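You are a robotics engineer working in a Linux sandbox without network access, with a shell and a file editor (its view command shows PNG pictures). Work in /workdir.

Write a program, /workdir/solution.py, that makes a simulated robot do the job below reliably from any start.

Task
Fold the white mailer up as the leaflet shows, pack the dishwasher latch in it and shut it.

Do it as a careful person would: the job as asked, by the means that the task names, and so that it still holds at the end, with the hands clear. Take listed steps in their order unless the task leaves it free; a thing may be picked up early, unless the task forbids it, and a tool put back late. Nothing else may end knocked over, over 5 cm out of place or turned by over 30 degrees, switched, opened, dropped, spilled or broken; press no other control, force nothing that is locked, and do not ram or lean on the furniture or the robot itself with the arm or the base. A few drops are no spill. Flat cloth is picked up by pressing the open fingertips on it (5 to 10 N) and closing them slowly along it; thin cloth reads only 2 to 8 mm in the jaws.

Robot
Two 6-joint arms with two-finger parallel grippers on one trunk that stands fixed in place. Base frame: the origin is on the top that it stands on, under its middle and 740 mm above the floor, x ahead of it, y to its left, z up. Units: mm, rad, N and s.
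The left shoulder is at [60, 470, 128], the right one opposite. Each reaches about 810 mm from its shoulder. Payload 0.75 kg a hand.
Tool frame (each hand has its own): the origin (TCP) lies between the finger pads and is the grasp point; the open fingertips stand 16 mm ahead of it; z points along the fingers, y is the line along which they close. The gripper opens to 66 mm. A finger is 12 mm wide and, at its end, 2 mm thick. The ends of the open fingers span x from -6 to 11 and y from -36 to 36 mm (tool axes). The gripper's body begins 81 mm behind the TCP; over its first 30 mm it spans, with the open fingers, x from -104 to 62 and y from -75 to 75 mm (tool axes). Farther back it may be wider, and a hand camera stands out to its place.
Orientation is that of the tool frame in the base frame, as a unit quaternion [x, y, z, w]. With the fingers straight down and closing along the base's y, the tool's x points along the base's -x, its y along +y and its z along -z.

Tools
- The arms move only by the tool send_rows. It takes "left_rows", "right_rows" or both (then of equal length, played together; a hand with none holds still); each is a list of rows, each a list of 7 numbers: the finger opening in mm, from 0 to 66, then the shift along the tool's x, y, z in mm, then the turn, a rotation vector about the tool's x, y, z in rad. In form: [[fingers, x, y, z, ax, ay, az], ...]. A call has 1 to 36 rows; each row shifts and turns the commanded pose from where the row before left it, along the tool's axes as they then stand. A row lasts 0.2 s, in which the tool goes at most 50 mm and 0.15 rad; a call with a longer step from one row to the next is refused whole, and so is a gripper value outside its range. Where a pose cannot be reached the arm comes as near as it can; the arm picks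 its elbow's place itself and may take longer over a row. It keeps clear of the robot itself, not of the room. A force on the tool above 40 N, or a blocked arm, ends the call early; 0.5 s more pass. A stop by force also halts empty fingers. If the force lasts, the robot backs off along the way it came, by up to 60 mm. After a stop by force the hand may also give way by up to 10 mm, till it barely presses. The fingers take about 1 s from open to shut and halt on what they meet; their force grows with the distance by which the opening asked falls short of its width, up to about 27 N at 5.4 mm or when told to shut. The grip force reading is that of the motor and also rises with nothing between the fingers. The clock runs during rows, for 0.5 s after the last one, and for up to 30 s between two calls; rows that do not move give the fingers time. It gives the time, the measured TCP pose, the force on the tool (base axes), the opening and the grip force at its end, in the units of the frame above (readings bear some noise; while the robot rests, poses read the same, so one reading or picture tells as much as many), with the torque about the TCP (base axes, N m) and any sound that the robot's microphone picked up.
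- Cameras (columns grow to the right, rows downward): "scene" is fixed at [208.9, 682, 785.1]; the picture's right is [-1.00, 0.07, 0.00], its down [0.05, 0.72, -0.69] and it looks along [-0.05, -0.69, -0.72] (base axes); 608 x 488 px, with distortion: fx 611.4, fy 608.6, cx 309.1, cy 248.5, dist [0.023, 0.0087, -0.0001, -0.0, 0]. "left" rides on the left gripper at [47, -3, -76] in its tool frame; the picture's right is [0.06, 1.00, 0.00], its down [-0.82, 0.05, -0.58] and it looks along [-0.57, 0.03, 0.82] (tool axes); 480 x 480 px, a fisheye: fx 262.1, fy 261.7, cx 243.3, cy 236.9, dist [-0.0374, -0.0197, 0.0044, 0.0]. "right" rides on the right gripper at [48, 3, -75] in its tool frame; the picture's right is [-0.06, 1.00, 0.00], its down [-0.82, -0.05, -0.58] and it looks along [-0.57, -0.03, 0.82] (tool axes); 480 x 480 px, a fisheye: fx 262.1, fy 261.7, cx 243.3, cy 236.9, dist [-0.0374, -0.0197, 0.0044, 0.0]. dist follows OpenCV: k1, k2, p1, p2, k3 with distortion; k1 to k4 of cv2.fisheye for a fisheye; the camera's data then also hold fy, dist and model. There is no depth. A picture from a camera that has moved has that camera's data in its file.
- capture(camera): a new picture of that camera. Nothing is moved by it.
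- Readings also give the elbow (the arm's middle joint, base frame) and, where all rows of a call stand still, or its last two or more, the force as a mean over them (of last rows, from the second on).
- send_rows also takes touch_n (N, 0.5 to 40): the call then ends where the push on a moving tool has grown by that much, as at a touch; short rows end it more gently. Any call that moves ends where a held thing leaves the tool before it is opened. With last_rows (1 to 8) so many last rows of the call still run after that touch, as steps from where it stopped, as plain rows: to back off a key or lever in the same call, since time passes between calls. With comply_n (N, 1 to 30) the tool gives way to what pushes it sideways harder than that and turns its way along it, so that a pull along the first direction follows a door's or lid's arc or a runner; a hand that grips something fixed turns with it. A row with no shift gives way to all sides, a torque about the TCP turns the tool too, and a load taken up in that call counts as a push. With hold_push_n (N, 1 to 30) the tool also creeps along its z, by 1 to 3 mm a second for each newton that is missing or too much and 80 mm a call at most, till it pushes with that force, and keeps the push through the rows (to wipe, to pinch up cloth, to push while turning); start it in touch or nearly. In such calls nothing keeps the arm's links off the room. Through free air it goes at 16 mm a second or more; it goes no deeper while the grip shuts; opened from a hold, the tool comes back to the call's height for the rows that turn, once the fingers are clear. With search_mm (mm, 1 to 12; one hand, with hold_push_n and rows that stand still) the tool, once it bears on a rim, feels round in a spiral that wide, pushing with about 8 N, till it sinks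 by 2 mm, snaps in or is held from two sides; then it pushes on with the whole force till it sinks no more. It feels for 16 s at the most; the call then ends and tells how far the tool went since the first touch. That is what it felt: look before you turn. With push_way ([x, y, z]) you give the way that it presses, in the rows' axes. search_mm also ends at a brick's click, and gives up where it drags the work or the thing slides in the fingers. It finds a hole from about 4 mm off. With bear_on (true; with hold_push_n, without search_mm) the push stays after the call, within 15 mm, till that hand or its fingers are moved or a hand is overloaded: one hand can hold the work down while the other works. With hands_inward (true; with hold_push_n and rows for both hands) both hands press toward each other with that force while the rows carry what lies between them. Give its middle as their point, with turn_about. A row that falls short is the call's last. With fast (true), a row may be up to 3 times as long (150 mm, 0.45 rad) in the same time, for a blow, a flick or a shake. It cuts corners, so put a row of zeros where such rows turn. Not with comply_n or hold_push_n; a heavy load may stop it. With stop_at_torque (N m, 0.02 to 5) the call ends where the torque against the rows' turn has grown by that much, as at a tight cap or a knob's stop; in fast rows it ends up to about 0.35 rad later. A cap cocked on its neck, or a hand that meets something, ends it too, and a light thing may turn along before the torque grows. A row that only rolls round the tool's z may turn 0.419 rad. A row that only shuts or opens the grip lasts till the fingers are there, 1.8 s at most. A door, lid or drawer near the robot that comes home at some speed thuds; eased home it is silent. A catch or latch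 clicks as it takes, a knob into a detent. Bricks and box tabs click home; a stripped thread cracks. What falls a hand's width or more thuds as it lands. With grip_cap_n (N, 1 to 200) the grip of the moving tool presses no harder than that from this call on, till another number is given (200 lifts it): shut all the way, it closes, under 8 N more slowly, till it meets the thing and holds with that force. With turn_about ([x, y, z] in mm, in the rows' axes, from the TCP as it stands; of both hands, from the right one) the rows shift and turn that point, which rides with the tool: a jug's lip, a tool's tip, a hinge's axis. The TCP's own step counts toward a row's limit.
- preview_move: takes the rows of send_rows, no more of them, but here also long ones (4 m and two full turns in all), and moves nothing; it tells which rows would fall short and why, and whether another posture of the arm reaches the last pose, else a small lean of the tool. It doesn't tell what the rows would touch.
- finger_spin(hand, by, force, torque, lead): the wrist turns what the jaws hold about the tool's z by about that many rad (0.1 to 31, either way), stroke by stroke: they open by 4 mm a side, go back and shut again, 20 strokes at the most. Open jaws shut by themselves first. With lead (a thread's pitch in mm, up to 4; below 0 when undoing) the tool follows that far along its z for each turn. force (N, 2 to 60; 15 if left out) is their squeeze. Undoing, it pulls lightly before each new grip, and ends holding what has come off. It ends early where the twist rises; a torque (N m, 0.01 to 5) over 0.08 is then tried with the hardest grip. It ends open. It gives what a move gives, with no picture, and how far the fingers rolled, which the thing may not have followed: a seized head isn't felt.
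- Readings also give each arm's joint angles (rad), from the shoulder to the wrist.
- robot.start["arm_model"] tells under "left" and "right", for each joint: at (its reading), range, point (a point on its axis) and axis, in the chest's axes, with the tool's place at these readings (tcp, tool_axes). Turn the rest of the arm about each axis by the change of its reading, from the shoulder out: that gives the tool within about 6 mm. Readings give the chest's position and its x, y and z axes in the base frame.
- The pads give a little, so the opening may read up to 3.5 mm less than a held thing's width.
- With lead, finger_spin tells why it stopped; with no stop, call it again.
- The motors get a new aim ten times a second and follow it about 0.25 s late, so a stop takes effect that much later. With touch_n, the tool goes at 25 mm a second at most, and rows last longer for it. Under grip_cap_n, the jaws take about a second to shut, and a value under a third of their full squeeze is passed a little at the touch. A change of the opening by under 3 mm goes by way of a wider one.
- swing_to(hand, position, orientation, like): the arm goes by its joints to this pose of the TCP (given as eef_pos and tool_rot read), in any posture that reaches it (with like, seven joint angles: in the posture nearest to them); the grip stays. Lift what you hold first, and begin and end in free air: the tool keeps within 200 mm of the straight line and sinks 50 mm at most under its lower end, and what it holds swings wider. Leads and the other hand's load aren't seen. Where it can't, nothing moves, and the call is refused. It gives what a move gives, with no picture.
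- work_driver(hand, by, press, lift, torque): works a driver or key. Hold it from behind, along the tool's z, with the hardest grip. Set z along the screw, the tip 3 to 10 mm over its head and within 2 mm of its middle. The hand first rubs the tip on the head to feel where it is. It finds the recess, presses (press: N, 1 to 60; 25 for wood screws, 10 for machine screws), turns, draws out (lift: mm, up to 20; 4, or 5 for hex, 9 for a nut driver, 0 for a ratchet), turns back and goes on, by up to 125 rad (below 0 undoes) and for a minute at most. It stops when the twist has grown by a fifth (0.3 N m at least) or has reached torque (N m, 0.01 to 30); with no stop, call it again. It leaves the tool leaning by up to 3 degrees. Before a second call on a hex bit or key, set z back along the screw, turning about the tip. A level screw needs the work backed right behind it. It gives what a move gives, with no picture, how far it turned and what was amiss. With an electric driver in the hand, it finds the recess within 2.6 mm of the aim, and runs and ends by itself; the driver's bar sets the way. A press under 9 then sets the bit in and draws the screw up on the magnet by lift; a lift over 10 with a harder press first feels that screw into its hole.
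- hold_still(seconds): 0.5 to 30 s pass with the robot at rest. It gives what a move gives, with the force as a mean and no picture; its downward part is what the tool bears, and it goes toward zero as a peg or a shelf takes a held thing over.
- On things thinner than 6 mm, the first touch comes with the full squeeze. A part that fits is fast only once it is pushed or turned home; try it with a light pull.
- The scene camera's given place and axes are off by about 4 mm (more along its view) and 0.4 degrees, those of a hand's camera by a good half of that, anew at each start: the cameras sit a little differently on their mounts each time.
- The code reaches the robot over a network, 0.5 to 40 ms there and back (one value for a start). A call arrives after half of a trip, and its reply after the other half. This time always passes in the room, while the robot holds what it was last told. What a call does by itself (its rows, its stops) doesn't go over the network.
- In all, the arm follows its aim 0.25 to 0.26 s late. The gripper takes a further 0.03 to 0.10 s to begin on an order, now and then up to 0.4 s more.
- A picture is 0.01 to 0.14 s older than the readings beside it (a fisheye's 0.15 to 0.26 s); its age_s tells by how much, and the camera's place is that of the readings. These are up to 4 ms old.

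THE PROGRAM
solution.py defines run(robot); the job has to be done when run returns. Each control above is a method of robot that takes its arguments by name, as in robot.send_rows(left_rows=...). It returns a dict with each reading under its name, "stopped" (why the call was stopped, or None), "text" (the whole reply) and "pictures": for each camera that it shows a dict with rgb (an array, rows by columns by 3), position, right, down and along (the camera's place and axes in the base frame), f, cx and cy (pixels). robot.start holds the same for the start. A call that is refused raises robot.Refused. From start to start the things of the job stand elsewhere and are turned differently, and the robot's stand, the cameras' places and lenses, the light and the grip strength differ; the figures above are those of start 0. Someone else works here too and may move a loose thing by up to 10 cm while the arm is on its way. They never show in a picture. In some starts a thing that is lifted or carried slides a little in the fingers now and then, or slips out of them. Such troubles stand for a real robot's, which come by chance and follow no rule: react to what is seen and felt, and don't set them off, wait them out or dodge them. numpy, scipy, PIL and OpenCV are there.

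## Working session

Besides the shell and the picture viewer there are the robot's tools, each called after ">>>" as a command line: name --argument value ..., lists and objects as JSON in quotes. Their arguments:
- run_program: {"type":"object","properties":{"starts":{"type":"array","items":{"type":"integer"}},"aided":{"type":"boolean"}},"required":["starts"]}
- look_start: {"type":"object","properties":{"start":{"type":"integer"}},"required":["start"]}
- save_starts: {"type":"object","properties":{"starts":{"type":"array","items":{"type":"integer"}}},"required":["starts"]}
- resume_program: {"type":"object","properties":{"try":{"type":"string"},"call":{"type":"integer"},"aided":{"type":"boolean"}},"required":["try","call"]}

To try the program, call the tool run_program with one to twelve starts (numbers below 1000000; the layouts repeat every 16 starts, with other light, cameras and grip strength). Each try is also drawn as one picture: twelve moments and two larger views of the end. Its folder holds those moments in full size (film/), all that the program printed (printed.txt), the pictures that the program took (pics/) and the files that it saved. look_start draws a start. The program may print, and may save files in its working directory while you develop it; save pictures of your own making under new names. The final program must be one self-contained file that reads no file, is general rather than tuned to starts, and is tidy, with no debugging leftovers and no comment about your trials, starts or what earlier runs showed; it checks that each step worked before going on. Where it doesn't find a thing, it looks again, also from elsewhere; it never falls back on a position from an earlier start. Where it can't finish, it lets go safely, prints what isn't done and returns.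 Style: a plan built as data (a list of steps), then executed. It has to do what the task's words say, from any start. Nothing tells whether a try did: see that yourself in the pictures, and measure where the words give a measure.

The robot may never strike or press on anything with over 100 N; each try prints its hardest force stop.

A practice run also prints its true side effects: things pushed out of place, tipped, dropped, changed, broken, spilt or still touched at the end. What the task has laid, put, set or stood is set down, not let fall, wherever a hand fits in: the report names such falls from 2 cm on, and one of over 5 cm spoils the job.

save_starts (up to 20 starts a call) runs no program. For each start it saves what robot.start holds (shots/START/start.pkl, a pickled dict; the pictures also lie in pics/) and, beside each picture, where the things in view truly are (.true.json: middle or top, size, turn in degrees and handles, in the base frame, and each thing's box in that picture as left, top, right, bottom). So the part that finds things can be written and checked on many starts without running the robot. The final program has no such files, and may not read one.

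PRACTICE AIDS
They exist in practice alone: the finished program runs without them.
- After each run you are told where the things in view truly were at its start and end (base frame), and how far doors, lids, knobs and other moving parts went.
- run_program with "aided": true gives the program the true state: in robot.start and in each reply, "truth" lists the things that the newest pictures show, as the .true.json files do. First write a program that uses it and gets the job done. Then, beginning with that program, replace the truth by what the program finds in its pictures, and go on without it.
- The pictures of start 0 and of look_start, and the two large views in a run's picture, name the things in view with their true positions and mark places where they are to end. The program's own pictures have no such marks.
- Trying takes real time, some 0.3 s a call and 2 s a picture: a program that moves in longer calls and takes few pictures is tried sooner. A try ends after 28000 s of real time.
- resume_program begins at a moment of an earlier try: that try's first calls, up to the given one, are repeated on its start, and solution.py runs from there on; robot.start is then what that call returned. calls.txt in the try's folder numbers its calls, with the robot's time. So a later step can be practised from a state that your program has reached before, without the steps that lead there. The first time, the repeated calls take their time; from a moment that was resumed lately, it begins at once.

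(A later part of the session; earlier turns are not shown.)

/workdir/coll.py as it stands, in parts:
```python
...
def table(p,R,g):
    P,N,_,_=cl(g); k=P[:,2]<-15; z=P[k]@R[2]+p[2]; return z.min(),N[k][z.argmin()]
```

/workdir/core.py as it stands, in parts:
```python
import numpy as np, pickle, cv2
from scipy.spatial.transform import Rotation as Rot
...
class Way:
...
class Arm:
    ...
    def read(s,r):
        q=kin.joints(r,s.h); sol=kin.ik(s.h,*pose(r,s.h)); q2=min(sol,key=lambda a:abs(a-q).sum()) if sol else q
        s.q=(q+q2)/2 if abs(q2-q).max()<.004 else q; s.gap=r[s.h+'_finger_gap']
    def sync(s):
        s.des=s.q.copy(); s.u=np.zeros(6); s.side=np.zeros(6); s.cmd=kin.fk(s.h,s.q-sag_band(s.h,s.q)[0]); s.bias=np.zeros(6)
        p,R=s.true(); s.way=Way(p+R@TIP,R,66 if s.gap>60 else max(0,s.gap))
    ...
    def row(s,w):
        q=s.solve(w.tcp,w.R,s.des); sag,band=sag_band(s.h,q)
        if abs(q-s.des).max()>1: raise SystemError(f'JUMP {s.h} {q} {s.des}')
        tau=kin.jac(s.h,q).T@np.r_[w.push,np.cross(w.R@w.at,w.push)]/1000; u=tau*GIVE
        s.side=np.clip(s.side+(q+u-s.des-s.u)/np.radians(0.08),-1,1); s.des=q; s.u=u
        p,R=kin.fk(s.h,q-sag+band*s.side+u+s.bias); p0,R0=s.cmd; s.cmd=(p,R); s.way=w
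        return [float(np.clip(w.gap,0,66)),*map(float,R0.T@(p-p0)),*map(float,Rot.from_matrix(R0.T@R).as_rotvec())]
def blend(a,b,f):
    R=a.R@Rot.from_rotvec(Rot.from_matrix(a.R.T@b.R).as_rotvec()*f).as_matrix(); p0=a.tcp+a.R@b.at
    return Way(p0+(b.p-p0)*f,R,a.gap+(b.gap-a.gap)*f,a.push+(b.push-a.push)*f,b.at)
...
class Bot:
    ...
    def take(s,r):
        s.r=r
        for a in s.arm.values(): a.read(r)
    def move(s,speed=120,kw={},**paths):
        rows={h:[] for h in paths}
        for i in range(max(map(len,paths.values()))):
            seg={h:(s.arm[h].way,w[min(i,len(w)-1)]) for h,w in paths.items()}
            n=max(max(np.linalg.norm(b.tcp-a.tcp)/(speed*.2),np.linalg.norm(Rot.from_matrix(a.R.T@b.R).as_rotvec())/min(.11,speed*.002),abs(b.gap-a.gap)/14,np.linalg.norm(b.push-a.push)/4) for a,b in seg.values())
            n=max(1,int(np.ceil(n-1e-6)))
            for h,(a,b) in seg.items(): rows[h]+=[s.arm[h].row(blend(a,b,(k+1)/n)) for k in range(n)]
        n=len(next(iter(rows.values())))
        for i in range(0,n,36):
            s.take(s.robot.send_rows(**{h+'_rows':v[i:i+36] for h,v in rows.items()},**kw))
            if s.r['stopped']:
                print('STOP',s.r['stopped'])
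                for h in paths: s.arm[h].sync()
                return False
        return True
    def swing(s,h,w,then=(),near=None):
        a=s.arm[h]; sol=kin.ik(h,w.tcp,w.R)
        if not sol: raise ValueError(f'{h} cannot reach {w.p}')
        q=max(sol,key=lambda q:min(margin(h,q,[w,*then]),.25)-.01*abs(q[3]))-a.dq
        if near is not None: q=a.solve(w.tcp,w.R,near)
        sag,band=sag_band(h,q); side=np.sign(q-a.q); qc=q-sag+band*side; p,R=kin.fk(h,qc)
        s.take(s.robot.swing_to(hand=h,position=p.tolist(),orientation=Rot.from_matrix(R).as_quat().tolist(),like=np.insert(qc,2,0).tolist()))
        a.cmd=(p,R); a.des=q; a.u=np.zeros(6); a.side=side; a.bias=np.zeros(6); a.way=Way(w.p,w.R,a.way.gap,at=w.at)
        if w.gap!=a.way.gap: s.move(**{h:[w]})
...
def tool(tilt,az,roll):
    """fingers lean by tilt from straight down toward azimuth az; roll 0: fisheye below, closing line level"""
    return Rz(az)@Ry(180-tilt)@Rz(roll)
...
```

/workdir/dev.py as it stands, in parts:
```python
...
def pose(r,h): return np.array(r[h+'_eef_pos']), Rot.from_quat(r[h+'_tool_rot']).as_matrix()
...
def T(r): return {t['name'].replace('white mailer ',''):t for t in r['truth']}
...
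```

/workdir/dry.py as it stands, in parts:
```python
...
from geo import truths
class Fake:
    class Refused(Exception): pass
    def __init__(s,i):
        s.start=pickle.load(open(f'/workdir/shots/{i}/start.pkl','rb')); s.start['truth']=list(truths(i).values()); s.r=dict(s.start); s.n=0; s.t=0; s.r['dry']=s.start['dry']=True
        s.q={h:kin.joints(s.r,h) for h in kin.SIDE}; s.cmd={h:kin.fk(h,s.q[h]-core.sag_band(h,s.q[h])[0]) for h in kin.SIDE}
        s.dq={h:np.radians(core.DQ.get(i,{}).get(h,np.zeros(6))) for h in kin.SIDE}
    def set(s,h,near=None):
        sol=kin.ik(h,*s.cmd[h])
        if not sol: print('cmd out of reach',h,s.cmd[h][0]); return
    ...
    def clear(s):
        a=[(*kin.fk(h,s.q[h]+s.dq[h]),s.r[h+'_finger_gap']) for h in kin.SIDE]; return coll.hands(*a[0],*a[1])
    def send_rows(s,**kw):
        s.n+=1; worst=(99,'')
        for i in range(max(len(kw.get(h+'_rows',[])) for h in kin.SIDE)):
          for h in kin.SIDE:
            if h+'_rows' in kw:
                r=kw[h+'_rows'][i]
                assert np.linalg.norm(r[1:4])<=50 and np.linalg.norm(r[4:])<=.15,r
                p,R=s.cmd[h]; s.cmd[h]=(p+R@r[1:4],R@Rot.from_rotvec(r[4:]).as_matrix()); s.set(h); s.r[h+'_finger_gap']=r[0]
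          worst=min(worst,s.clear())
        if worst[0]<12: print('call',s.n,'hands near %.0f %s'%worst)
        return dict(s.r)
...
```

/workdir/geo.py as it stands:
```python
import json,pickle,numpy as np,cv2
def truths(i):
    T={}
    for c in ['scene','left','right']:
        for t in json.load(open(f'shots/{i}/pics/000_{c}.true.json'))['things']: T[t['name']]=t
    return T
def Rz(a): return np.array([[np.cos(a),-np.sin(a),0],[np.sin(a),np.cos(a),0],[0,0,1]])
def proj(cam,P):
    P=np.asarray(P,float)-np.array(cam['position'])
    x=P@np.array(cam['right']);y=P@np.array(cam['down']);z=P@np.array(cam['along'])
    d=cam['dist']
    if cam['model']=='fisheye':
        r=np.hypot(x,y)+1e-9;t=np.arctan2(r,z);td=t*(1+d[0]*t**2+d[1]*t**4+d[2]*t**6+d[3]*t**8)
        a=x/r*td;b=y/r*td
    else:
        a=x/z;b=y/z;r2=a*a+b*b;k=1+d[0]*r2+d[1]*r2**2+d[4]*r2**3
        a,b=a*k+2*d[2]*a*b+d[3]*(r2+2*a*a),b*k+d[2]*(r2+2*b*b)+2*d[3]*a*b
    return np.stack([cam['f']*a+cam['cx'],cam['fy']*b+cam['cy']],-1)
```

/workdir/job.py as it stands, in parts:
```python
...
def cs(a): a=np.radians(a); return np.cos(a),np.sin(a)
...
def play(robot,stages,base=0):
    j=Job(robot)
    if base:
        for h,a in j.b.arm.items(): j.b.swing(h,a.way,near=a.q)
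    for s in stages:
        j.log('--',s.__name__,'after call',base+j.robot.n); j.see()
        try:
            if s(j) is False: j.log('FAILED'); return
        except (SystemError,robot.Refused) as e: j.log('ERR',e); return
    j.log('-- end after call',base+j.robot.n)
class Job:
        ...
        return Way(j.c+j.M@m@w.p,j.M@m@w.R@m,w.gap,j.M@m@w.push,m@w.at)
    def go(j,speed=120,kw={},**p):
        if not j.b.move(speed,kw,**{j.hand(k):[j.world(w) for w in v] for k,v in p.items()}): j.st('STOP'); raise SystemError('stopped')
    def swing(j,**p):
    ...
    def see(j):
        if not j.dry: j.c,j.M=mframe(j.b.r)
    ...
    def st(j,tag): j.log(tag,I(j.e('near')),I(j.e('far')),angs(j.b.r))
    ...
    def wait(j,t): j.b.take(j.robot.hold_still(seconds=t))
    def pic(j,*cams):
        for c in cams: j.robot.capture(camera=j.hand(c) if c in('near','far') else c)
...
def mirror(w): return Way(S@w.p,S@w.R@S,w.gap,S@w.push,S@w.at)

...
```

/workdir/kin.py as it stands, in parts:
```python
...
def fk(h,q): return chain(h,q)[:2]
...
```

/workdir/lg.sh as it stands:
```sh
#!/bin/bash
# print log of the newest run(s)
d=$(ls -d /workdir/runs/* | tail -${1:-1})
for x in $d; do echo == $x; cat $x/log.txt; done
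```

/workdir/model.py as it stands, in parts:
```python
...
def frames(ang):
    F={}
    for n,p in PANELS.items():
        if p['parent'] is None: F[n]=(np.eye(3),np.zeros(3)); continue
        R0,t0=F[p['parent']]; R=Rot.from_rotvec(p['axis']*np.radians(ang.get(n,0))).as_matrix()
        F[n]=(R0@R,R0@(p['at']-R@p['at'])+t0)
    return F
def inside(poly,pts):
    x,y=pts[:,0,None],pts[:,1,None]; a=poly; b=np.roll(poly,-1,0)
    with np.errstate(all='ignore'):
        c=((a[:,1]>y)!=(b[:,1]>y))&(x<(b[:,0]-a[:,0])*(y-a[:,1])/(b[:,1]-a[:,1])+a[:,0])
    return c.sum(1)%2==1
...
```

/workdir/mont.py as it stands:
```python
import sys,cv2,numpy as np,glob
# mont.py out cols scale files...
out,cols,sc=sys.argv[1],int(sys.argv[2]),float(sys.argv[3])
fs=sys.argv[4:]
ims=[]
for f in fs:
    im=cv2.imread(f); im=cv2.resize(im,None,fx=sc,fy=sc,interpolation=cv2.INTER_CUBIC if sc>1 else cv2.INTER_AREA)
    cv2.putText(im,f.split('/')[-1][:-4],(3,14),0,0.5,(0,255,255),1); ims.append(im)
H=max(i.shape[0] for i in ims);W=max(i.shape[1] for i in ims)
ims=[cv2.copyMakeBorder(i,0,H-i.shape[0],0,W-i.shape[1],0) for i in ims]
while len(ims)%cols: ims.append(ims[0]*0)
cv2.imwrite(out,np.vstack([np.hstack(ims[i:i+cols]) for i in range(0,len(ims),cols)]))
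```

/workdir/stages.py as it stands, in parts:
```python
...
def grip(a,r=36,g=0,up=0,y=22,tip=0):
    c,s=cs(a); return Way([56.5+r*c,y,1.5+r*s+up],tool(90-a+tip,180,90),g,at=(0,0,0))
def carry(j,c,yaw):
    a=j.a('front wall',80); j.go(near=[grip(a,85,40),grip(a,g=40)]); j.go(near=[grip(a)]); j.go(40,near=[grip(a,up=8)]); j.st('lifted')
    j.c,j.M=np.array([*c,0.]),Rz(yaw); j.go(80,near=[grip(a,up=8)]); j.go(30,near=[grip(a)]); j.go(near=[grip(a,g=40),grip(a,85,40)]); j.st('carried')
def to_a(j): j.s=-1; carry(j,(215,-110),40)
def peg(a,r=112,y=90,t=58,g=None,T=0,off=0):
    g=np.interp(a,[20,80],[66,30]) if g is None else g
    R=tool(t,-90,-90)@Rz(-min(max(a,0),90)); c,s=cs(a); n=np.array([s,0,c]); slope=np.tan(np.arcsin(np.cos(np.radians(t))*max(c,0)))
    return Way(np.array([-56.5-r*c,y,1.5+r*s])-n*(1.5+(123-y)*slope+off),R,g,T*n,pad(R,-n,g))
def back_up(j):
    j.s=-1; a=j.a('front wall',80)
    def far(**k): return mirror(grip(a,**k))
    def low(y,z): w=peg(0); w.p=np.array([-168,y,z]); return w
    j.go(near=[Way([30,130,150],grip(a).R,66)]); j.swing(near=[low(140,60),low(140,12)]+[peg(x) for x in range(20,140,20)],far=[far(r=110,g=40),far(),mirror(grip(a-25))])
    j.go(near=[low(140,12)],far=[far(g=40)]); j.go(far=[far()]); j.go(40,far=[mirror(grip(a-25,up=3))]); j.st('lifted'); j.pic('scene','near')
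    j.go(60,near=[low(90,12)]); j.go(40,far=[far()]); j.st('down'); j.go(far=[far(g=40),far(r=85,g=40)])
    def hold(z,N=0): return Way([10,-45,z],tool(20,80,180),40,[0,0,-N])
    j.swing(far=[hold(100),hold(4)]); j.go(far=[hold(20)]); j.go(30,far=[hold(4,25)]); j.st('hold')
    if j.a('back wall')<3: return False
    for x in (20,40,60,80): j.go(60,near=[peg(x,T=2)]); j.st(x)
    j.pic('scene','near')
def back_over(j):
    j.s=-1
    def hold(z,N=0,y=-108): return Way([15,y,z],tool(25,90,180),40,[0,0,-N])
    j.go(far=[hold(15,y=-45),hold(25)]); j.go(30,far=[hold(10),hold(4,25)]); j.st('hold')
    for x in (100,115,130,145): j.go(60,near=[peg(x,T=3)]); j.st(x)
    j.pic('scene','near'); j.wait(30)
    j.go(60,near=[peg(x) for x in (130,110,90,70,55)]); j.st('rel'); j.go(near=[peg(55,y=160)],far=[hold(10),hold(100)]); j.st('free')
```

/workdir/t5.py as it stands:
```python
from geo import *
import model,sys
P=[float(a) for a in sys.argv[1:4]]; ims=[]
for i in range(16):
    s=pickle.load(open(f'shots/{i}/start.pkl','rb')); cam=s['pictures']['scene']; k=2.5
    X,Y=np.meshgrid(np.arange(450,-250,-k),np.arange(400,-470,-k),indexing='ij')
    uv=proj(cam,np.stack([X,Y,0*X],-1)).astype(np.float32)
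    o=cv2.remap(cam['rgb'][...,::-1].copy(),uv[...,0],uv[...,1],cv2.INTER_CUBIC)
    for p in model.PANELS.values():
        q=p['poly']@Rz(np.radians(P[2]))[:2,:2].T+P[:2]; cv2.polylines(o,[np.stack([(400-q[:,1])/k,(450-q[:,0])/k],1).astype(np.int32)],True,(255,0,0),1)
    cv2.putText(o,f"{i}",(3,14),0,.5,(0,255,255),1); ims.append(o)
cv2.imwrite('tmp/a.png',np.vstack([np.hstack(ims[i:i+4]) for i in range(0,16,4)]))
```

```bash
cd /workdir
python3 - <<'E'
s=open('stages.py').read()
s=s.replace("def carry(","def rolled(w,deg,y,up): R=Rx(deg); o=np.array([0,y,0]); return Way(o+R@(w.p-o)+[0,0,up],R@w.R,w.gap,at=w.at)\ndef carry(")
s=s.replace("mirror(grip(a-25,up=3))","rolled(far(),9,-123,21)").replace("mirror(grip(a-25))","rolled(far(),9,-123,21)")
s=s.replace("low(140,12)","low(140,8)").replace("j.go(60,near=[low(90,12)]);","j.go(60,near=[low(90,8),low(90,14)]);")
open('stages.py','w').write(s)
E
python3 dry.py 9 2>&1 | tail -12; cat tmp/log.txt | grep ERR
cat > solution.py <<'E'
import sys
sys.path.insert(0,'/workdir')
from stages import *
def run(robot): play(robot,[back_up,back_over],29)
E
sed -n 27,33p runs/040_start9/calls.txt | cut -c1-150
```

```text
dry ok 52 calls
27 74.7 s send_rows
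28 75.6 s send_rows
29 78.0 s send_rows
30 79.7 s send_rows
31 82.4 s swing_to
32 86.1 s swing_to
33 87.5 s send_rows
```

>>> resume_program --try "040_start9" --call 29 --aided true

```text
start 9: the program ran to its end; ended at 156 s after 35 calls; force stops 0; side effects: none; picture: runs/041_start9/film.png
truly, at the start (base frame, mm): white mailer middle [239.0, -42.0, 2.0], turned 101.0 degrees; dishwasher latch middle [283.0, 200.0, 12.0], turned 150.0 degrees; white mailer inside top [235.0, -43.0, 3.0], turned 101.0 degrees; white mailer left front ear middle [340.0, -138.0, 2.0], turned to -0.0 degrees (shut 90.0, open 0.0); white mailer left outer wall middle [262.0, -159.0, 2.0], turned to -0.0 degrees (shut 90.0, open 0.0); white mailer front wall middle [319.0, -26.0, 2.0], turned to 0.0 degrees (shut 90.0, open 0.0); white mailer left wall top middle [268.0, -187.0, 2.0], turned to 0.0 degrees (shut 90.0, open 0.0); white mailer left inner wall middle [273.0, -215.0, 2.0], turned to 0.0 degrees (shut 90.0, open 0.0); white mailer left back ear middle [182.0, -170.0, 2.0], turned to 0.0 degrees (shut 90.0, open 0.0); white mailer right front ear middle [295.0, 86.0, 2.0], turned to -0.0 degrees (shut 90.0, open 0.0); white mailer back wall middle [158.0, -58.0, 2.0], turned to -0.0 degrees (shut 90.0, open 0.0); white mailer right inner wall middle [204.0, 131.0, 2.0], turned to 0.0 degrees (shut 90.0, open 0.0); white mailer right wall top middle [209.0, 103.0, 2.0], turned to 0.0 degrees (shut 90.0, open 0.0); white mailer right outer wall middle [215.0, 75.0, 2.0], turned to -0.0 degrees (shut 90.0, open 0.0); white mailer left lid wing middle [98.0, -173.0, 2.0], turned to 0.0 degrees (shut 90.0, open 0.0); white mailer lid middle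 [79.0, -74.0, 2.0], turned to -0.0 degrees (shut 90.0, open 0.0)
truly, at the end (base frame, mm): white mailer middle [221.0, -56.0, 2.0], turned 149.0 degrees; dishwasher latch middle [283.0, 200.0, 12.0], turned 150.0 degrees; white mailer inside top [219.0, -60.0, 3.0], turned 149.0 degrees; white mailer left lid wing middle [229.0, -237.0, 53.0], turned to 5.7 degrees (shut 90.0, open 0.0); white mailer right front ear middle [155.0, 55.0, 25.0], turned to -0.8 degrees (shut 90.0, open 0.0); white mailer right outer wall middle [119.0, 5.0, 2.0], turned to 0.0 degrees (shut 90.0, open 0.0); white mailer right wall top middle [95.0, 20.0, 2.0], turned to 1.0 degrees (shut 90.0, open 0.0); white mailer right back ear middle [83.0, -64.0, 13.0], turned to 1.3 degrees (shut 90.0, open 0.0); white mailer front wall middle [253.0, -4.0, 26.0], turned to 80.1 degrees (shut 90.0, open 0.0); white mailer right inner wall middle [70.0, 35.0, 2.0], turned to 0.7 degrees (shut 90.0, open 0.0); white mailer tuck flap middle [108.0, -244.0, 85.0], turned to 0.1 degrees (shut 90.0, open 0.0); white mailer back wall middle [181.0, -124.0, 14.0], turned to 27.8 degrees (shut 90.0, open 0.0); white mailer left back ear middle [279.0, -182.0, 13.0], turned to 0.0 degrees (shut 90.0, open 0.0); white mailer lid middle [144.0, -185.0, 50.0], turned to -0.7 degrees (shut 90.0, open 0.0); white mailer right lid wing middle [57.0, -134.0, 51.0], turned to 0.7 degrees (shut 90.0, open 0.0); white mailer left wall top middle [348.0, -132.0, 2.0], turned to 0.1 degrees (shut 90.0, open 0.0)
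truly, parts that move: white mailer left front ear turns from 90 (shut) to 0 (open) degrees: -0 at the start, -9.1 to -0 on the way, -0.7 at the end; white mailer left outer wall turns from 90 (shut) to 0 (open) degrees: -0 at the start, -0 to 0.2 on the way, 0.1 at the end; white mailer front wall turns from 90 (shut) to 0 (open) degrees: 0 at the start, 0 to 139 on the way, 80.1 at the end; white mailer left wall top turns from 90 (shut) to 0 (open) degrees: 0 at the start, 0 to 0.1 on the way, 0.1 at the end; white mailer left inner wall turns from 90 (shut) to 0 (open) degrees: 0 at the start, 0 to 0 on the way, -0 at the end; white mailer left back ear turns from 90 (shut) to 0 (open) degrees: 0 at the start, 0 to 0 on the way, 0 at the end; white mailer right front ear turns from 90 (shut) to 0 (open) degrees: -0 at the start, -9.1 to 0.1 on the way, -0.8 at the end; white mailer back wall turns from 90 (shut) to 0 (open) degrees: -0 at the start, -0 to 79.7 on the way, 27.8 at the end
```

```bash
cd /workdir && ./lg.sh
```

```text
== /workdir/runs/041_start9
-- back_up after call 32
lifted [-3 -2 -1] [0 -0 -2] (213,-108) y40 t10 FW=77
down [-1 -0 -0] [-2 -1 -0] (211,-109) y40 t7 FW=89 LLW=2
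hold [0 0 0] [-0 -6 -2] (210,-107) y39 BW=10 FW=83 LLW=12 L=4
20 [2 1 -0] [-0 -6 -2] (210,-108) y39 BW=10 FW=83 LLW=12 L=6
40 [2 1 -2] [-0 -5 -1] (210,-108) y39 BW=27 FW=83 LLW=20 L=8
60 [-1 1 -2] [-0 -5 -1] (210,-108) y39 BW=50 FW=83 LLW=16 L=9
80 [-0 1 -1] [-0 -5 -1] (210,-108) y39 BW=74 FW=83 LLW=11 L=9
-- back_over after call 53
hold [2 0 0] [2 -3 -1] (222,-57) y59 t1 BW=48 FW=81 LLW=7 L=3 ROW=2
100 [1 1 -1] [3 -3 -1] (222,-57) y59 BW=61 FW=80 LLW=7 L=5
115 [1 0 -1] [3 -3 -1] (222,-57) y59 BW=70 FW=80 LLW=8 L=6
130 [1 1 -1] [3 -3 -1] (222,-57) y59 BW=80 FW=80 LLW=13
145 [1 -0 -2] [2 -3 -1] (222,-57) y59 BW=32 FW=80 LLW=6
rel [-2 1 -0] [2 -3 -1] (222,-57) y59 BW=28 FW=80 LLW=6
free [-0 1 -0] [-1 -0 -0] (221,-56) y59 BW=28 FW=80 LLW=6
-- end after call 64
```

```bash
cd /workdir && python3 - <<'E'
s=open('stages.py').read()
s=s.replace("""    for x in (20,40,60,80): j.go(60,near=[peg(x,T=2)]); j.st(x)
    j.pic('scene','near')
""","""    j.go(60,near=[peg(x,T=2) for x in (20,40,60,82)]); j.st(82); j.wait(15); j.go(60,near=[peg(x) for x in (60,36)]); j.st('rel')
""")
s=s.replace("    for x in (100,115,130,145)","    j.go(60,near=[peg(x,T=2) for x in (50,65,80)]); j.st(80)\n    for x in (100,115,130,145,152)")
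open('stages.py','w').write(s)
E
cat > d.sh <<'E'
#!/bin/bash
# d.sh "all,stages" "run,stages" base : dry-run the whole chain, then write solution.py for a resume
printf "import sys\nsys.path.insert(0,'/workdir')\nfrom stages import *\ndef run(robot): play(robot,[$1$2])\n" > solution.py
python3 dry.py ${4:-9} 2>&1 | tail -12; grep -E 'ERR|FAILED' tmp/log.txt
printf "import sys\nsys.path.insert(0,'/workdir')\nfrom stages import *\ndef run(robot): play(robot,[$2],$3)\n" > solution.py
E
chmod +x d.sh; ./d.sh to_edge,front_up,to_a, back_up,back_over 29
```

```text
dry ok 52 calls
```

>>> resume_program --try "040_start9" --call 29 --aided true

```text
start 9: the program ran to its end; ended at 170 s after 33 calls; force stops 0; side effects: mailer right dust is still touched; mailer right side is still touched; picture: runs/042_start9/film.png
truly, at the start (base frame, mm): white mailer middle [239.0, -42.0, 2.0], turned 101.0 degrees; dishwasher latch middle [283.0, 200.0, 12.0], turned 150.0 degrees; white mailer inside top [235.0, -43.0, 3.0], turned 101.0 degrees; white mailer left front ear middle [340.0, -138.0, 2.0], turned to -0.0 degrees (shut 90.0, open 0.0); white mailer left outer wall middle [262.0, -159.0, 2.0], turned to -0.0 degrees (shut 90.0, open 0.0); white mailer front wall middle [319.0, -26.0, 2.0], turned to 0.0 degrees (shut 90.0, open 0.0); white mailer left wall top middle [268.0, -187.0, 2.0], turned to 0.0 degrees (shut 90.0, open 0.0); white mailer left inner wall middle [273.0, -215.0, 2.0], turned to 0.0 degrees (shut 90.0, open 0.0); white mailer left back ear middle [182.0, -170.0, 2.0], turned to 0.0 degrees (shut 90.0, open 0.0); white mailer right front ear middle [295.0, 86.0, 2.0], turned to -0.0 degrees (shut 90.0, open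 0.0); white mailer back wall middle [158.0, -58.0, 2.0], turned to -0.0 degrees (shut 90.0, open 0.0); white mailer right inner wall middle [204.0, 131.0, 2.0], turned to 0.0 degrees (shut 90.0, open 0.0); white mailer right wall top middle [209.0, 103.0, 2.0], turned to 0.0 degrees (shut 90.0, open 0.0); white mailer right outer wall middle [215.0, 75.0, 2.0], turned to -0.0 degrees (shut 90.0, open 0.0); white mailer left lid wing middle [98.0, -173.0, 2.0], turned to 0.0 degrees (shut 90.0, open 0.0); white mailer lid middle [79.0, -74.0, 2.0], turned to -0.0 degrees (shut 90.0, open 0.0)
truly, at the end (base frame, mm): white mailer middle [214.0, -102.0, 2.0], turned 131.0 degrees; dishwasher latch middle [283.0, 200.0, 12.0], turned 150.0 degrees; white mailer inside top [211.0, -104.0, 4.0], turned 131.0 degrees; white mailer left lid wing middle [290.0, -167.0, 83.0], turned to 12.2 degrees (shut 90.0, open 0.0); white mailer right outer wall middle [136.0, -12.0, 2.0], turned to 0.4 degrees (shut 90.0, open 0.0); white mailer right wall top middle [117.0, 10.0, 2.0], turned to 0.6 degrees (shut 90.0, open 0.0); white mailer right front ear middle [184.0, 24.0, 25.0], turned to -0.7 degrees (shut 90.0, open 0.0); white mailer right back ear middle [105.0, -45.0, 23.0], turned to -11.2 degrees (shut 90.0, open 0.0); white mailer right inner wall middle [99.0, 32.0, 2.0], turned to -0.0 degrees (shut 90.0, open 0.0); white mailer right lid wing middle [155.0, -19.0, 86.0], turned to -11.2 degrees (shut 90.0, open 0.0); white mailer left front ear middle [334.0, -149.0, 27.0], turned to -0.7 degrees (shut 90.0, open 0.0); white mailer left outer wall middle [292.0, -192.0, 3.0], turned to 0.0 degrees (shut 90.0, open 0.0); white mailer left back ear middle [254.0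, -217.0, 25.0], turned to -11.2 degrees (shut 90.0, open 0.0); white mailer left wall top middle [310.0, -214.0, 3.0], turned to 0.1 degrees (shut 90.0, open 0.0); white mailer left inner wall middle [329.0, -235.0, 4.0], turned to -0.0 degrees (shut 90.0, open 0.0); white mailer lid middle [222.0, -94.0, 84.0], turned to 2.7 degrees (shut 90.0, open 0.0)
truly, parts that move: white mailer left front ear turns from 90 (shut) to 0 (open) degrees: -0 at the start, -0.7 to -0 on the way, -0.7 at the end; white mailer left outer wall turns from 90 (shut) to 0 (open) degrees: -0 at the start, -0 to 0.1 on the way, 0 at the end; white mailer front wall turns from 90 (shut) to 0 (open) degrees: 0 at the start, 0 to 88.5 on the way, 82.7 at the end; white mailer left wall top turns from 90 (shut) to 0 (open) degrees: 0 at the start, 0 to 0.1 on the way, 0.1 at the end; white mailer left inner wall turns from 90 (shut) to 0 (open) degrees: 0 at the start, 0 to 0 on the way, -0 at the end; white mailer left back ear turns from 90 (shut) to 0 (open) degrees: 0 at the start, -24.7 to 0 on the way, -11.2 at the end; white mailer right front ear turns from 90 (shut) to 0 (open) degrees: -0 at the start, -0.7 to -0 on the way, -0.7 at the end; white mailer back wall turns from 90 (shut) to 0 (open) degrees: -0 at the start, -0 to 74.3 on the way, 37.3 at the end
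STOP stopped in row 6 (right hand): the held thing left the tool; the commanded pose is now the measured one
```

```bash
cd /workdir && ./lg.sh; python3 mont.py tmp/m.png 2 1 $(ls runs/042_start9/pics/*.png | tail -2)
```

```text
== /workdir/runs/042_start9
-- back_up after call 32
lifted [-3 -2 -1] [0 -0 -2] (213,-108) y40 t10 FW=77
down [-1 -1 -0] [-1 -1 -0] (211,-109) y39 t7 FW=88 LLW=2
hold [0 -0 0] [-1 -6 -2] (210,-107) y39 BW=10 FW=83 LLW=12 L=4
82 [-1 2 -2] [-1 -6 -1] (211,-107) y40 BW=74 FW=83 LLW=13 L=9
rel [-1 -1 1] [-0 -6 -2] (211,-106) y40 BW=39 FW=83 LLW=7
-- back_over after call 50
hold [-2 -1 0] [2 -3 -1] (212,-103) y40 BW=37 FW=83 LLW=7
80 [-0 -0 -0] [2 -3 -1] (212,-103) y40 t2 FW=83 LLW=10 L=5 ROW=2
100 [0 1 -0] [2 -3 -1] (212,-103) y40 t1 FW=83 LLW=10 L=5 ROW=2
115 [-0 2 -1] [2 -3 -1] (212,-103) y40 t1 LLW=10 L=5
130 [-2 1 1] [3 -4 -1] (214,-102) y41 LLW=40 L=2 RLW=-15
145 [-2 4 3] [3 -4 -1] (214,-102) y41 LBE=-2 LLW=25 RBE=-3 RLW=-67
152 [-1 3 6] [2 -4 -1] (214,-102) y41 LBE=-11 LLW=29 L=2 RBE=-11 RLW=-61
STOP [0 -0 0] [3 -4 -0] (214,-102) y41 LBE=-11 LLW=12 L=3 RBE=-11 RLW=-11
ERR stopped
```

View /workdir/runs/042_start9/film.png

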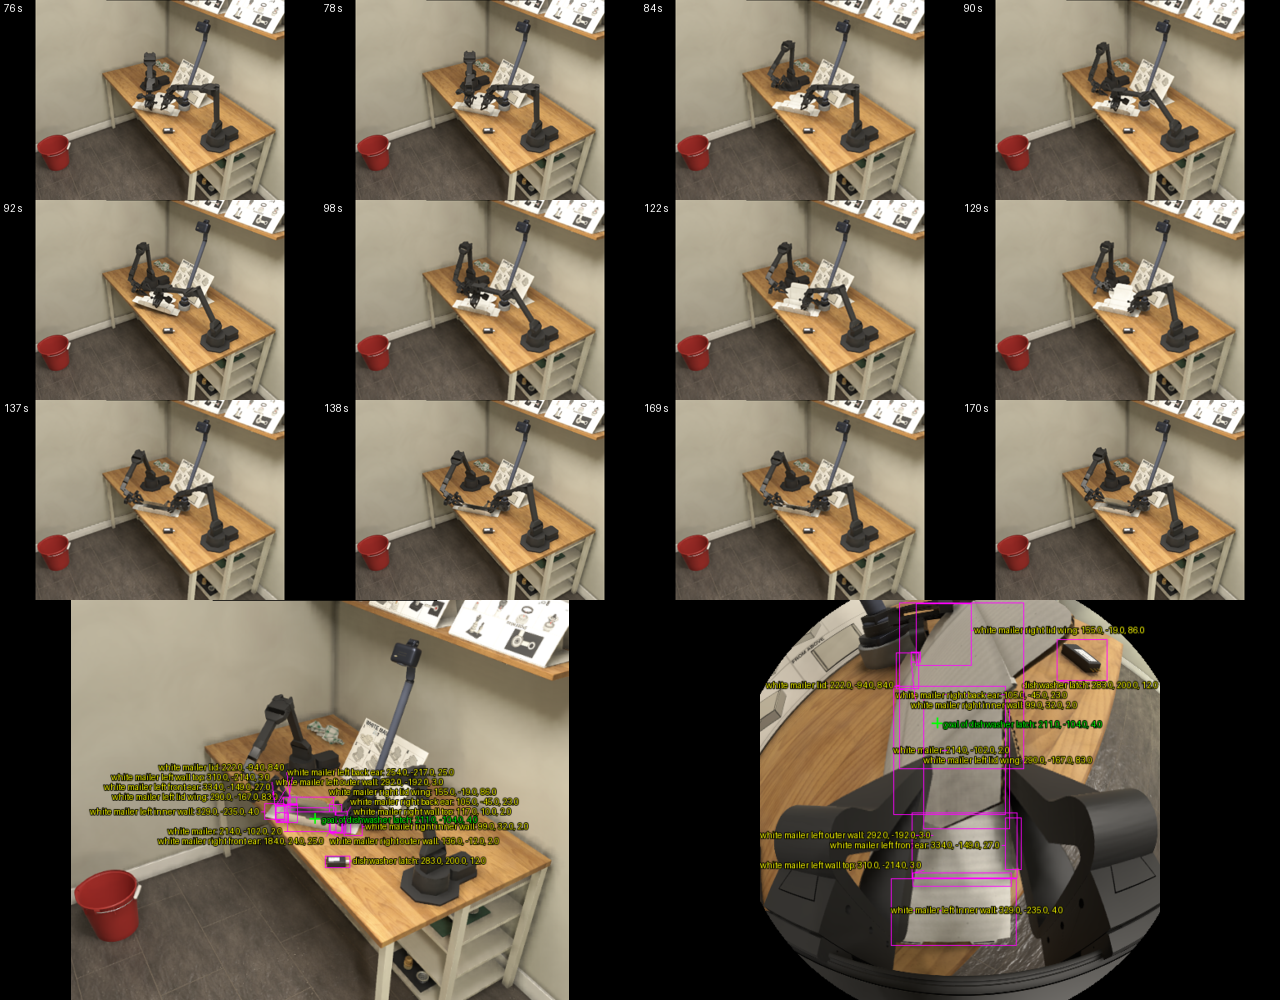

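```bash
cd /workdir
python3 - <<'E'
s=open('dry.py').read()
s=s.replace("class Fake:","""import model
def _grid(p):
    a,b=p.min(0),p.max(0); g=np.stack(np.meshgrid(*[np.linspace(a[i]+.01,b[i]-.01,int((b[i]-a[i])/5)+2) for i in(0,1)]),-1).reshape(-1,2); g=g[model.inside(p,g)]; return np.c_[g,np.full(len(g),1.5)]
GRID={n:_grid(p['poly']) for n,p in model.PANELS.items()}
class Fake:
    card=None
    def touch(s,out):
        if s.card is None: return
        c,M,ang,skip=s.card; F=model.frames(ang)
        for h in kin.SIDE:
            p,R=kin.fk(h,s.q[h]+s.dq[h]); g=s.r[h+'_finger_gap']; _,_,names,B=coll.cl(g); k=[i for i,n in enumerate(names) if not n.endswith(('_0','_1'))]
            z,part=coll.table(p,R,g)
            if z<6: out[h,'table']=min(out.get((h,'table'),(99,)),(z,part))
            for n,P in GRID.items():
                if n.startswith(skip): continue
                Q=((P@F[n][0].T+F[n][1])@M.T+c-p)@R; Q=Q[np.linalg.norm(Q-[0,0,-60],axis=1)<170]
                if not len(Q): continue
                d=coll.sdf(Q,B[k]).min(0)-1.5
                if d.min()<5: out[h,n]=min(out.get((h,n),(99,)),(d.min(),names[k[d.argmin()]]))
    def tell(s,out):
        if out: print('call',s.n,s.tag,'; '.join(f'{h[0].upper()}.{v[1]}-{n} {v[0]:.0f}' for (h,n),v in out.items()))
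    tag=''""")
s=s.replace("s.n+=1; worst=(99,'')","s.n+=1; worst=(99,''); out={}").replace("worst=min(worst,s.clear())","worst=min(worst,s.clear()); s.touch(out)").replace("        if worst[0]<12: print('call',s.n,","        s.tell(out)\n        if worst[0]<12: print('call',s.n,s.tag,")
open('dry.py','w').write(s)
s=open('job.py').read()
s=s.replace("    def go(j,speed=120,kw={},**p):\n","""    def card(j,skip=(),**ang):
        \"\"\"for the dry run: N/F suffix = near/far side\"\"\"
        m=lambda k:k.replace('N','+' if j.s>0 else '-').replace('F','-' if j.s>0 else '+')
        j.ang.update({m(k):v for k,v in ang.items()}); j.skip=tuple(m(k) for k in skip)
    ang={}; skip=()
    def go(j,speed=120,kw={},**p):
        if j.dry and j.ang: j.robot.robot.card=(j.c,j.M,j.ang,j.skip)
""")
s=s.replace("j.log('--',s.__name__,'after call',base+j.robot.n); j.see()","j.log('--',s.__name__,'after call',base+j.robot.n); j.see()\n        if j.dry: robot.tag=s.__name__")
open('job.py','w').write(s)
s=open('core.py').read()
i=s.index("        rows={h:[] for h in paths}"); k=s.index("    def swing(")
s=s[:i]+'''        pts={h:[] for h in paths}; last={h:s.arm[h].way for h in paths}
        for i in range(max(map(len,paths.values()))):
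            seg={h:(last[h],w[min(i,len(w)-1)]) for h,w in paths.items()}
            n=max(max(np.linalg.norm(b.tcp-a.tcp)/(speed*.2),np.linalg.norm(Rot.from_matrix(a.R.T@b.R).as_rotvec())/min(.11,speed*.002),abs(b.gap-a.gap)/14,np.linalg.norm(b.push-a.push)/4) for a,b in seg.values())
            n=max(1,int(np.ceil(n-1e-6)))
            for h,(a,b) in seg.items(): pts[h]+=[blend(a,b,(k+1)/n) for k in range(n)]; last[h]=b
        n=len(next(iter(pts.values()))); i=0
        while i<n:
            s.take(s.robot.send_rows(**{h+'_rows':[s.arm[h].row(w) for w in v[i:i+36]] for h,v in pts.items()},**kw)); why=s.r['stopped']
            if not why: i+=36; continue
            print('STOP',why)
            for h in paths:
                a=s.arm[h]; a.sync(); a.cmd=pose(s.r,h)
            if 'left the tool' not in why: return False
            i+=max(1,int(re.search(r'row (\\d+)',why)[1])-1)
        return True
'''+s[k:]
s=s.replace("import numpy as np,","import re, numpy as np,")
open('core.py','w').write(s)
s=open('stages.py').read()
s=s.replace("def peg(a,r=112,y=90,t=58,g=None,T=0,off=0):\n    g=np.interp(a,[20,80],[66,30]) if g is None else g","def peg(a,r=112,y=None,t=58,g=None,T=0,off=0):\n    g=np.interp(a,[20,80],[66,36]) if g is None else g; y=np.interp(a,[40,100],[90,72]) if y is None else y")
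i=s.index("def back_over")
s=s[:i]+'''def back_over(j):
    j.s=-1
    def hold(z,N=0,y=-122): return Way([20,y,z],tool(32,90,180),40,[0,0,-N])
    j.go(far=[hold(15,y=-45),hold(25)]); j.go(30,far=[hold(10),hold(4,25)]); j.st('hold'); j.card(('wingN',),front=83,back=139)
    j.go(60,near=[peg(x,T=2) for x in (50,65,80,100,115,130)]+[peg(146,T=3)]); j.st(146)
    j.pic('scene','near'); j.wait(25); j.st('held')
    j.go(60,near=[peg(x) for x in (130,110,90,78)]); j.st('rel'); j.card(('wingN',),back=82); j.go(near=[peg(78,y=160)],far=[hold(10),hold(100,y=-170)]); j.st('free')
def rest(): return Way([30,190,130],tool(15,-90,-90),0)
def move_box(j,c,yaw):
    a=j.a('front wall',82); j.card(('front',)); j.swing(near=[grip(a,100,40),grip(a)]); carry(j,c,yaw); j.card()
def to_b(j): j.s=-1; j.go(far=[Way([20,-260,130],tool(32,90,180),40)]); move_box(j,(220,-110),0)
def base(z,N=0,y=-40): return Way([15,y,z],tool(15,90,180),40,[0,0,-N])
def ear(e,sx,a=83,r=36,z=17,T=0,off=5):
    c,s=cs(e); n=np.array([sx*c,s,0]); beta=np.interp(e,[0,90,170],[80,90,110] if sx>0 else [95,80,45])
    return Way(np.array([sx*(56.5+z/np.tan(np.radians(a))-r*s),90+r*c,z])+off*n,tool(35,beta-180,180),0,-T*n)
def ears(j):
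    j.swing(far=[base(110),base(4)]); j.go(far=[base(20)]); j.go(30,far=[base(4,20)])
    for sx,k in((1,'fearN'),(-1,'bearN')):
        a=j.a('front wall' if sx>0 else 'back wall',82); j.card((k,))
        def out(z): w=ear(-25,sx,a); w.p=w.p+[0,45,z]; return w
        if sx>0: j.swing(near=[out(70)]+[ear(e,sx) for e in(0,90,170)])
        j.go(near=[out(70),out(10),ear(-20,sx,a)])
        j.go(60,near=[ear(e,sx,a,T=2) for e in range(0,100,15)]); j.st(90)
        j.go(60,near=[ear(e,sx,a,T=3) for e in range(105,181,15)]); j.st(180); j.pic('near'); j.wait(8); j.st('held')
        w=ear(80,sx,a); w.p=w.p+[0,90,30]
        j.go(80,near=[ear(e,sx,a) for e in range(165,70,-15)]+[w]); j.st('rel'); j.card(**{k:92})
    j.go(far=[base(10),base(90)],near=[Way([0,230,90],w.R,0)]); j.st('free')
def ears_p(j): j.s=1; return ears(j)
'''
open('stages.py','w').write(s)
E
time ./d.sh to_edge,front_up,to_a,back_up, back_over,to_b,ears_p 50
```

```text
call 59 ears_p R.rail-lid -3; R.rail-wing- -3; R.finger1_9-front 4; R.finger1_2-base -3; R.finger1_9-fear- 4
call 61 ears_p R.finger1_2-base -3; R.finger1_9-front 4; R.rail-lid -3; R.finger1_9-fear- 4; R.rail-wing- -3
call 62 ears_p R.finger1_2-base -3; R.finger1_9-front 4; R.rail-lid -3; R.finger1_9-fear- 4; R.rail-wing- -3
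call 63 ears_p R.finger1_2-base -3; R.finger1_9-front 4; R.rail-lid -3; R.finger1_9-fear- 4; R.rail-wing- -3
call 64 ears_p R.finger1_2-base -3; R.finger1_9-front 4; R.rail-lid -3; R.finger1_9-fear- 4; R.rail-wing- -3; L.finger-1_3-front -5
call 65 ears_p R.finger1_2-base -3; R.finger1_9-front 4; R.rail-lid -3; R.finger1_9-fear- 4; R.rail-wing- -3
call 66 ears_p R.finger1_2-base -3; R.finger1_9-front 4; R.rail-lid -3; R.finger1_9-fear- 4; R.rail-wing- -3; L.eye-wing+ -7
call 67 ears_p L.eye-wing+ -3; R.finger1_2-base -3; R.finger1_9-front 4; R.rail-lid -3; R.finger1_9-fear- 4; R.rail-wing- -3
call 68 ears_p R.finger1_2-base -3; R.finger1_9-front 4; R.rail-lid -3; R.finger1_9-fear- 4; R.rail-wing- -3; L.rail-wing+ -6; L.finger-1_5-fear+ 2; L.finger1_2-back -3; L.eye-lid -2
call 69 ears_p L.rail-wing+ 2; R.finger1_2-base -3; R.finger1_9-front 4; R.rail-lid -3; R.finger1_9-fear- 4; R.rail-wing- -3
call 70 ears_p R.finger1_8-front 4; R.rail-lid 3; R.rail-wing- 2
dry ok 70 calls
real	0m6.224s
user	0m4.713s
sys	0m0.258s
```

```bash
cd /workdir && sed -i 's/^import model$/import model\ncore.GIVE=core.GIVE*0/' dry.py && ./d.sh to_edge,front_up,to_a,back_up, back_over,to_b,ears_p 50
```

```text
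call 59 ears_p R.rail-wing- 3; R.rail-lid 3; R.finger1_8-front 2
call 61 ears_p R.finger1_8-front 2; R.rail-lid 3; R.rail-wing- 3
call 62 ears_p R.finger1_8-front 2; R.rail-lid 3; R.rail-wing- 3
call 63 ears_p R.finger1_8-front 2; R.rail-lid 3; R.rail-wing- 3
call 64 ears_p R.finger1_8-front 2; R.rail-lid 3; R.rail-wing- 3; L.finger-1_4-front -5
call 65 ears_p R.finger1_8-front 2; R.rail-lid 3; R.rail-wing- 3
call 66 ears_p R.finger1_8-front 2; R.rail-lid 3; R.rail-wing- 3; L.eye-wing+ -7
call 67 ears_p L.eye-wing+ -3; R.finger1_8-front 2; R.rail-lid 3; R.rail-wing- 3
call 68 ears_p R.finger1_8-front 2; R.rail-lid 3; R.rail-wing- 3; L.finger-1_5-fear+ 2; L.rail-wing+ -5; L.finger1_2-back -1; L.eye-lid 0
call 69 ears_p L.rail-wing+ 2; R.finger1_8-front 2; R.rail-lid 3; R.rail-wing- 3
call 70 ears_p R.finger1_6-front 5; R.rail-wing- 5
dry ok 70 calls
```

```bash
cd /workdir && cat > clr.py <<'E'
import numpy as np, model, coll
from job import *
def _grid(p):
    a,b=p.min(0),p.max(0); g=np.stack(np.meshgrid(*[np.linspace(a[i]+.01,b[i]-.01,int((b[i]-a[i])/5)+2) for i in(0,1)]),-1).reshape(-1,2); g=g[model.inside(p,g)]; return np.c_[g,np.full(len(g),1.5)]
GRID={n:_grid(p['poly']) for n,p in model.PANELS.items()}
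def clear(w,ang,skip=(),k0=2):
    F=model.frames(ang); _,_,names,B=coll.cl(w.gap); k=[i for i,n in enumerate(names) if not(n.startswith('finger') and int(n.split('_')[1])<k0)]
    z,part=coll.table(w.tcp,w.R,w.gap); best=(z-3,part+'-table')
    for n,P in GRID.items():
        if n.startswith(skip): continue
        Q=(P@F[n][0].T+F[n][1]-w.tcp)@w.R; d=coll.sdf(Q,B[k]).min(0)-1.5; best=min(best,(d.min(),names[k[d.argmin()]]+'-'+n))
    return best
E
cat > tmp/e.py <<'E'
import sys; sys.path.insert(0,'/workdir')
from clr import *
for sx,k in((1,'fear+'),(-1,'bear+')):
  for e in(0,45,90,130,170):
    res=[]
    for t in(30,36,42):
      for beta in range(30,150,10):
        for roll in (180,90,-90):
          c,s=cs(e); w=Way(np.array([sx*(59-38*s+5*c),90+38*c+5*s,19]),tool(t,beta-180,roll),0)
          d,n=clear(w,{'front':83,'back':82,'fear+':92 if sx<0 else 0},(k,),3); res.append((round(d),t,beta,roll,n))
    print(sx,e,[sorted([r for r in res if r[3]==ro])[-2:] for ro in(180,-90)])
E
python3 tmp/e.py | tr -d "'"
```

```text
1 0 [[(31, 30, 70, 180, finger1_3-top+), (32, 30, 60, 180, finger1_3-top+)], [(32, 36, 40, -90, finger-1_3-front), (32, 36, 50, -90, finger1_3-top+)]]
1 45 [[(30, 30, 80, 180, finger1_3-top+), (30, 30, 90, 180, finger-1_3-outer+)], [(31, 30, 100, -90, finger1_3-outer+), (31, 30, 110, -90, finger1_3-outer+)]]
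1 90 [[(23, 30, 80, 180, rail-wing+), (25, 36, 80, 180, finger-1_5-front)], [(26, 42, 90, -90, finger1_3-outer+), (27, 36, 90, -90, eye-wing+)]]
1 130 [[(15, 30, 90, 180, finger-1_6-front), (15, 36, 90, 180, finger-1_6-front)], [(21, 36, 100, -90, finger-1_5-front), (21, 42, 100, -90, eye-wing+)]]
1 170 [[(3, 30, 120, 180, finger-1_4-front), (3, 42, 110, 180, finger-1_4-front)], [(5, 42, 120, -90, finger-1_3-front), (6, 36, 130, -90, finger-1_3-front)]]
-1 0 [[(10, 42, 90, 180, block-table), (10, 42, 100, 180, eye-wing+)], [(13, 42, 50, -90, rail-wing+), (14, 42, 30, -90, rail-wing+)]]
-1 45 [[(20, 36, 50, 180, eye-wing+), (23, 36, 40, 180, eye-wing+)], [(26, 42, 40, -90, finger1_3-outer+), (26, 42, 50, -90, finger1_3-top+)]]
-1 90 [[(17, 36, 60, 180, finger-1_3-fear+), (19, 36, 70, 180, finger-1_3-fear+)], [(19, 42, 70, -90, finger-1_3-fear+), (21, 42, 80, -90, finger-1_3-fear+)]]
-1 130 [[(9, 30, 40, 180, finger-1_5-fear+), (10, 30, 30, 180, finger-1_5-fear+)], [(7, 42, 70, -90, eye-wing+), (8, 30, 30, -90, finger1_5-fear+)]]
-1 170 [[(5, 36, 40, 180, rail-wing+), (6, 42, 40, 180, rail-front)], [(4, 36, 40, -90, rail-fear+), (4, 42, 50, -90, eye-wing+)]]
```

```bash
cd /workdir && python3 - <<'E'
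s=open('stages.py').read()
i=s.index("def base(z"); k=s.index("def ears(j)")
s=s[:i]+'''def base(z,N=0,y=-40): return Way([25,y,z],tool(15,90,180),0,[0,0,-N])
def ear(e,sx,a=83,r=38,z=19,T=0,off=5):
    c,s=cs(e); n=np.array([sx*c,s,0]); E=[0,45,90,130,170]
    beta=np.interp(e,E,[75,80,85,95,115] if sx>0 else [95,65,58,45,42]); t=np.interp(e,E,[32,32,34,36,42] if sx>0 else [42,38,36,34,38])
    return Way(np.array([sx*(56.5+z/np.tan(np.radians(a))-r*s),90+r*c,z])+off*n,tool(t,beta-180,180),0,-T*n)
'''+s[k:]
s=s.replace("((1,'fearN'),(-1,'bearN'))","((-1,'bearN'),(1,'fearN'))").replace("if sx>0: j.swing(near=[out(70)]","if sx<0: j.swing(near=[out(70)]").replace("range(105,181,15)]","(105,120,135,150,165,175)]")
open('stages.py','w').write(s)
E
./d.sh to_edge,front_up,to_a,back_up, back_over,to_b,ears_p 50
```

```text
call 45 back_over L.finger-1_5-fear+ 2; L.finger1_2-outer+ 1; L.finger1_2-top+ 1; R.finger-1_2-lid -4; R.finger1_2-tuck 4
call 46 back_over L.finger-1_5-fear+ 2; L.finger1_2-outer+ 1; L.finger1_2-top+ 1; R.finger1_2-lid -1
call 65 ears_p L.block-fear+ -12; L.finger1_2-back 0; L.finger1_5-lid 3; L.rail-wing+ 4
call 66 ears_p L.block-fear+ -2
dry ok 68 calls
ERR JUMP left [ 1.2  0.5  1.8  3.  -0.2  0.1] [1.2 0.5 1.8 0.2 0.2 2.9]
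```

```bash
cd /workdir && python3 - <<'E'
s=open('stages.py').read()
s=s.replace("((-1,'bearN'),(1,'fearN'))","((1,'fearN'),(-1,'bearN'))").replace("if sx<0: j.swing(near=[out(70)]+[ear(e,sx) for e in(0,90,170)])","j.swing(near=[out(70)]+[ear(e,sx) for e in(0,90,170)])")
s=s.replace("move_box(j,(220,-110),0)","move_box(j,(215,-110),-25)").replace("[75,80,85,95,115]","[75,80,85,95,110]").replace("Way([20,y,z],tool(32,90,180),40","Way([17,y,z],tool(32,90,180),34")
open('stages.py','w').write(s)
s=open('dry.py').read()
s=s.replace("            z,part=coll.table","            if abs(s.q[h][4])<.22: out[h,'singular']=min(out.get((h,'singular'),(99,)),(abs(np.degrees(s.q[h][4])),'q4'))\n            z,part=coll.table").replace("('_0','_1')","('_0','_1','_2')")
open('dry.py','w').write(s)
E
./d.sh to_edge,front_up,to_a,back_up, back_over,to_b,ears_p 50
```

```text
    def ears_p(j): j.s=1; return ears(j)
                                 ~~~~^^^
  File "/workdir/stages.py", line 56, in ears
    j.swing(far=[base(110),base(4)]); j.go(far=[base(20)]); j.go(30,far=[base(4,20)])
    ~~~~~~~^^^^^^^^^^^^^^^^^^^^^^^^^
  File "/workdir/job.py", line 42, in swing
    w=[j.world(x) for x in (w if isinstance(w,list) else [w])]; j.b.swing(j.hand(k),w[0],w[1:])
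                                                                ~~~~~~~~~^^^^^^^^^^^^^^^^^^^^^^
  File "/workdir/core.py", line 78, in swing
    if not sol: raise ValueError(f'{h} cannot reach {w.p}')
                ^^^^^^^^^^^^^^^^^^^^^^^^^^^^^^^^^^^^^^^^^^^
ValueError: right cannot reach [ 220.8 -156.8  110. ]
```

```bash
cd /workdir && sed -i 's/def base(z,N=0,y=-40): return Way(\[25,y,z\],tool(15,90,180)/def base(z,N=0,y=-38): return Way([8,y,z],tool(24,135,180)/' stages.py && ./d.sh to_edge,front_up,to_a,back_up, back_over,to_b,ears_p 50
```

```text
call 60 ears_p R.finger1_8-front -0
call 62 ears_p R.finger1_8-front -0
call 63 ears_p R.finger1_8-front -0
call 64 ears_p R.finger1_8-front -0
call 65 ears_p R.finger1_8-front -0; L.finger-1_4-front -0
call 66 ears_p R.finger1_8-front -0
call 68 ears_p R.finger1_8-front -0; L.eye-wing+ 5
call 69 ears_p R.finger1_8-front -0
call 70 ears_p R.finger1_8-front -0; L.finger-1_4-fear+ -1; L.rail-front 2; L.finger1_3-back 5; L.finger1_3-lid 4; L.rail-wing+ 0
call 71 ears_p R.finger1_8-front -0; L.finger-1_4-fear+ 4
call 72 ears_p R.finger1_8-front 3
dry ok 72 calls
```

```bash
cd /workdir && sed -i 's/return Way(\[8,y,z\],tool(24,135,180)/return Way([-2,y,z],tool(24,135,180)/; s/(105,120,135,150,165,175)/(105,120,135,150,170)/' stages.py && ./d.sh to_edge,front_up,to_a,back_up, back_over,to_b,ears_p 50
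```

```text
call 45 back_over R.finger1_3-lid 1
call 46 back_over R.finger1_3-lid 4
call 66 ears_p L.finger-1_3-front 4
call 68 ears_p L.eye-wing+ 5
call 70 ears_p L.finger-1_4-fear+ -1; L.rail-front 3; L.finger1_3-back 3
call 71 ears_p L.finger-1_4-fear+ 4
dry ok 72 calls
```

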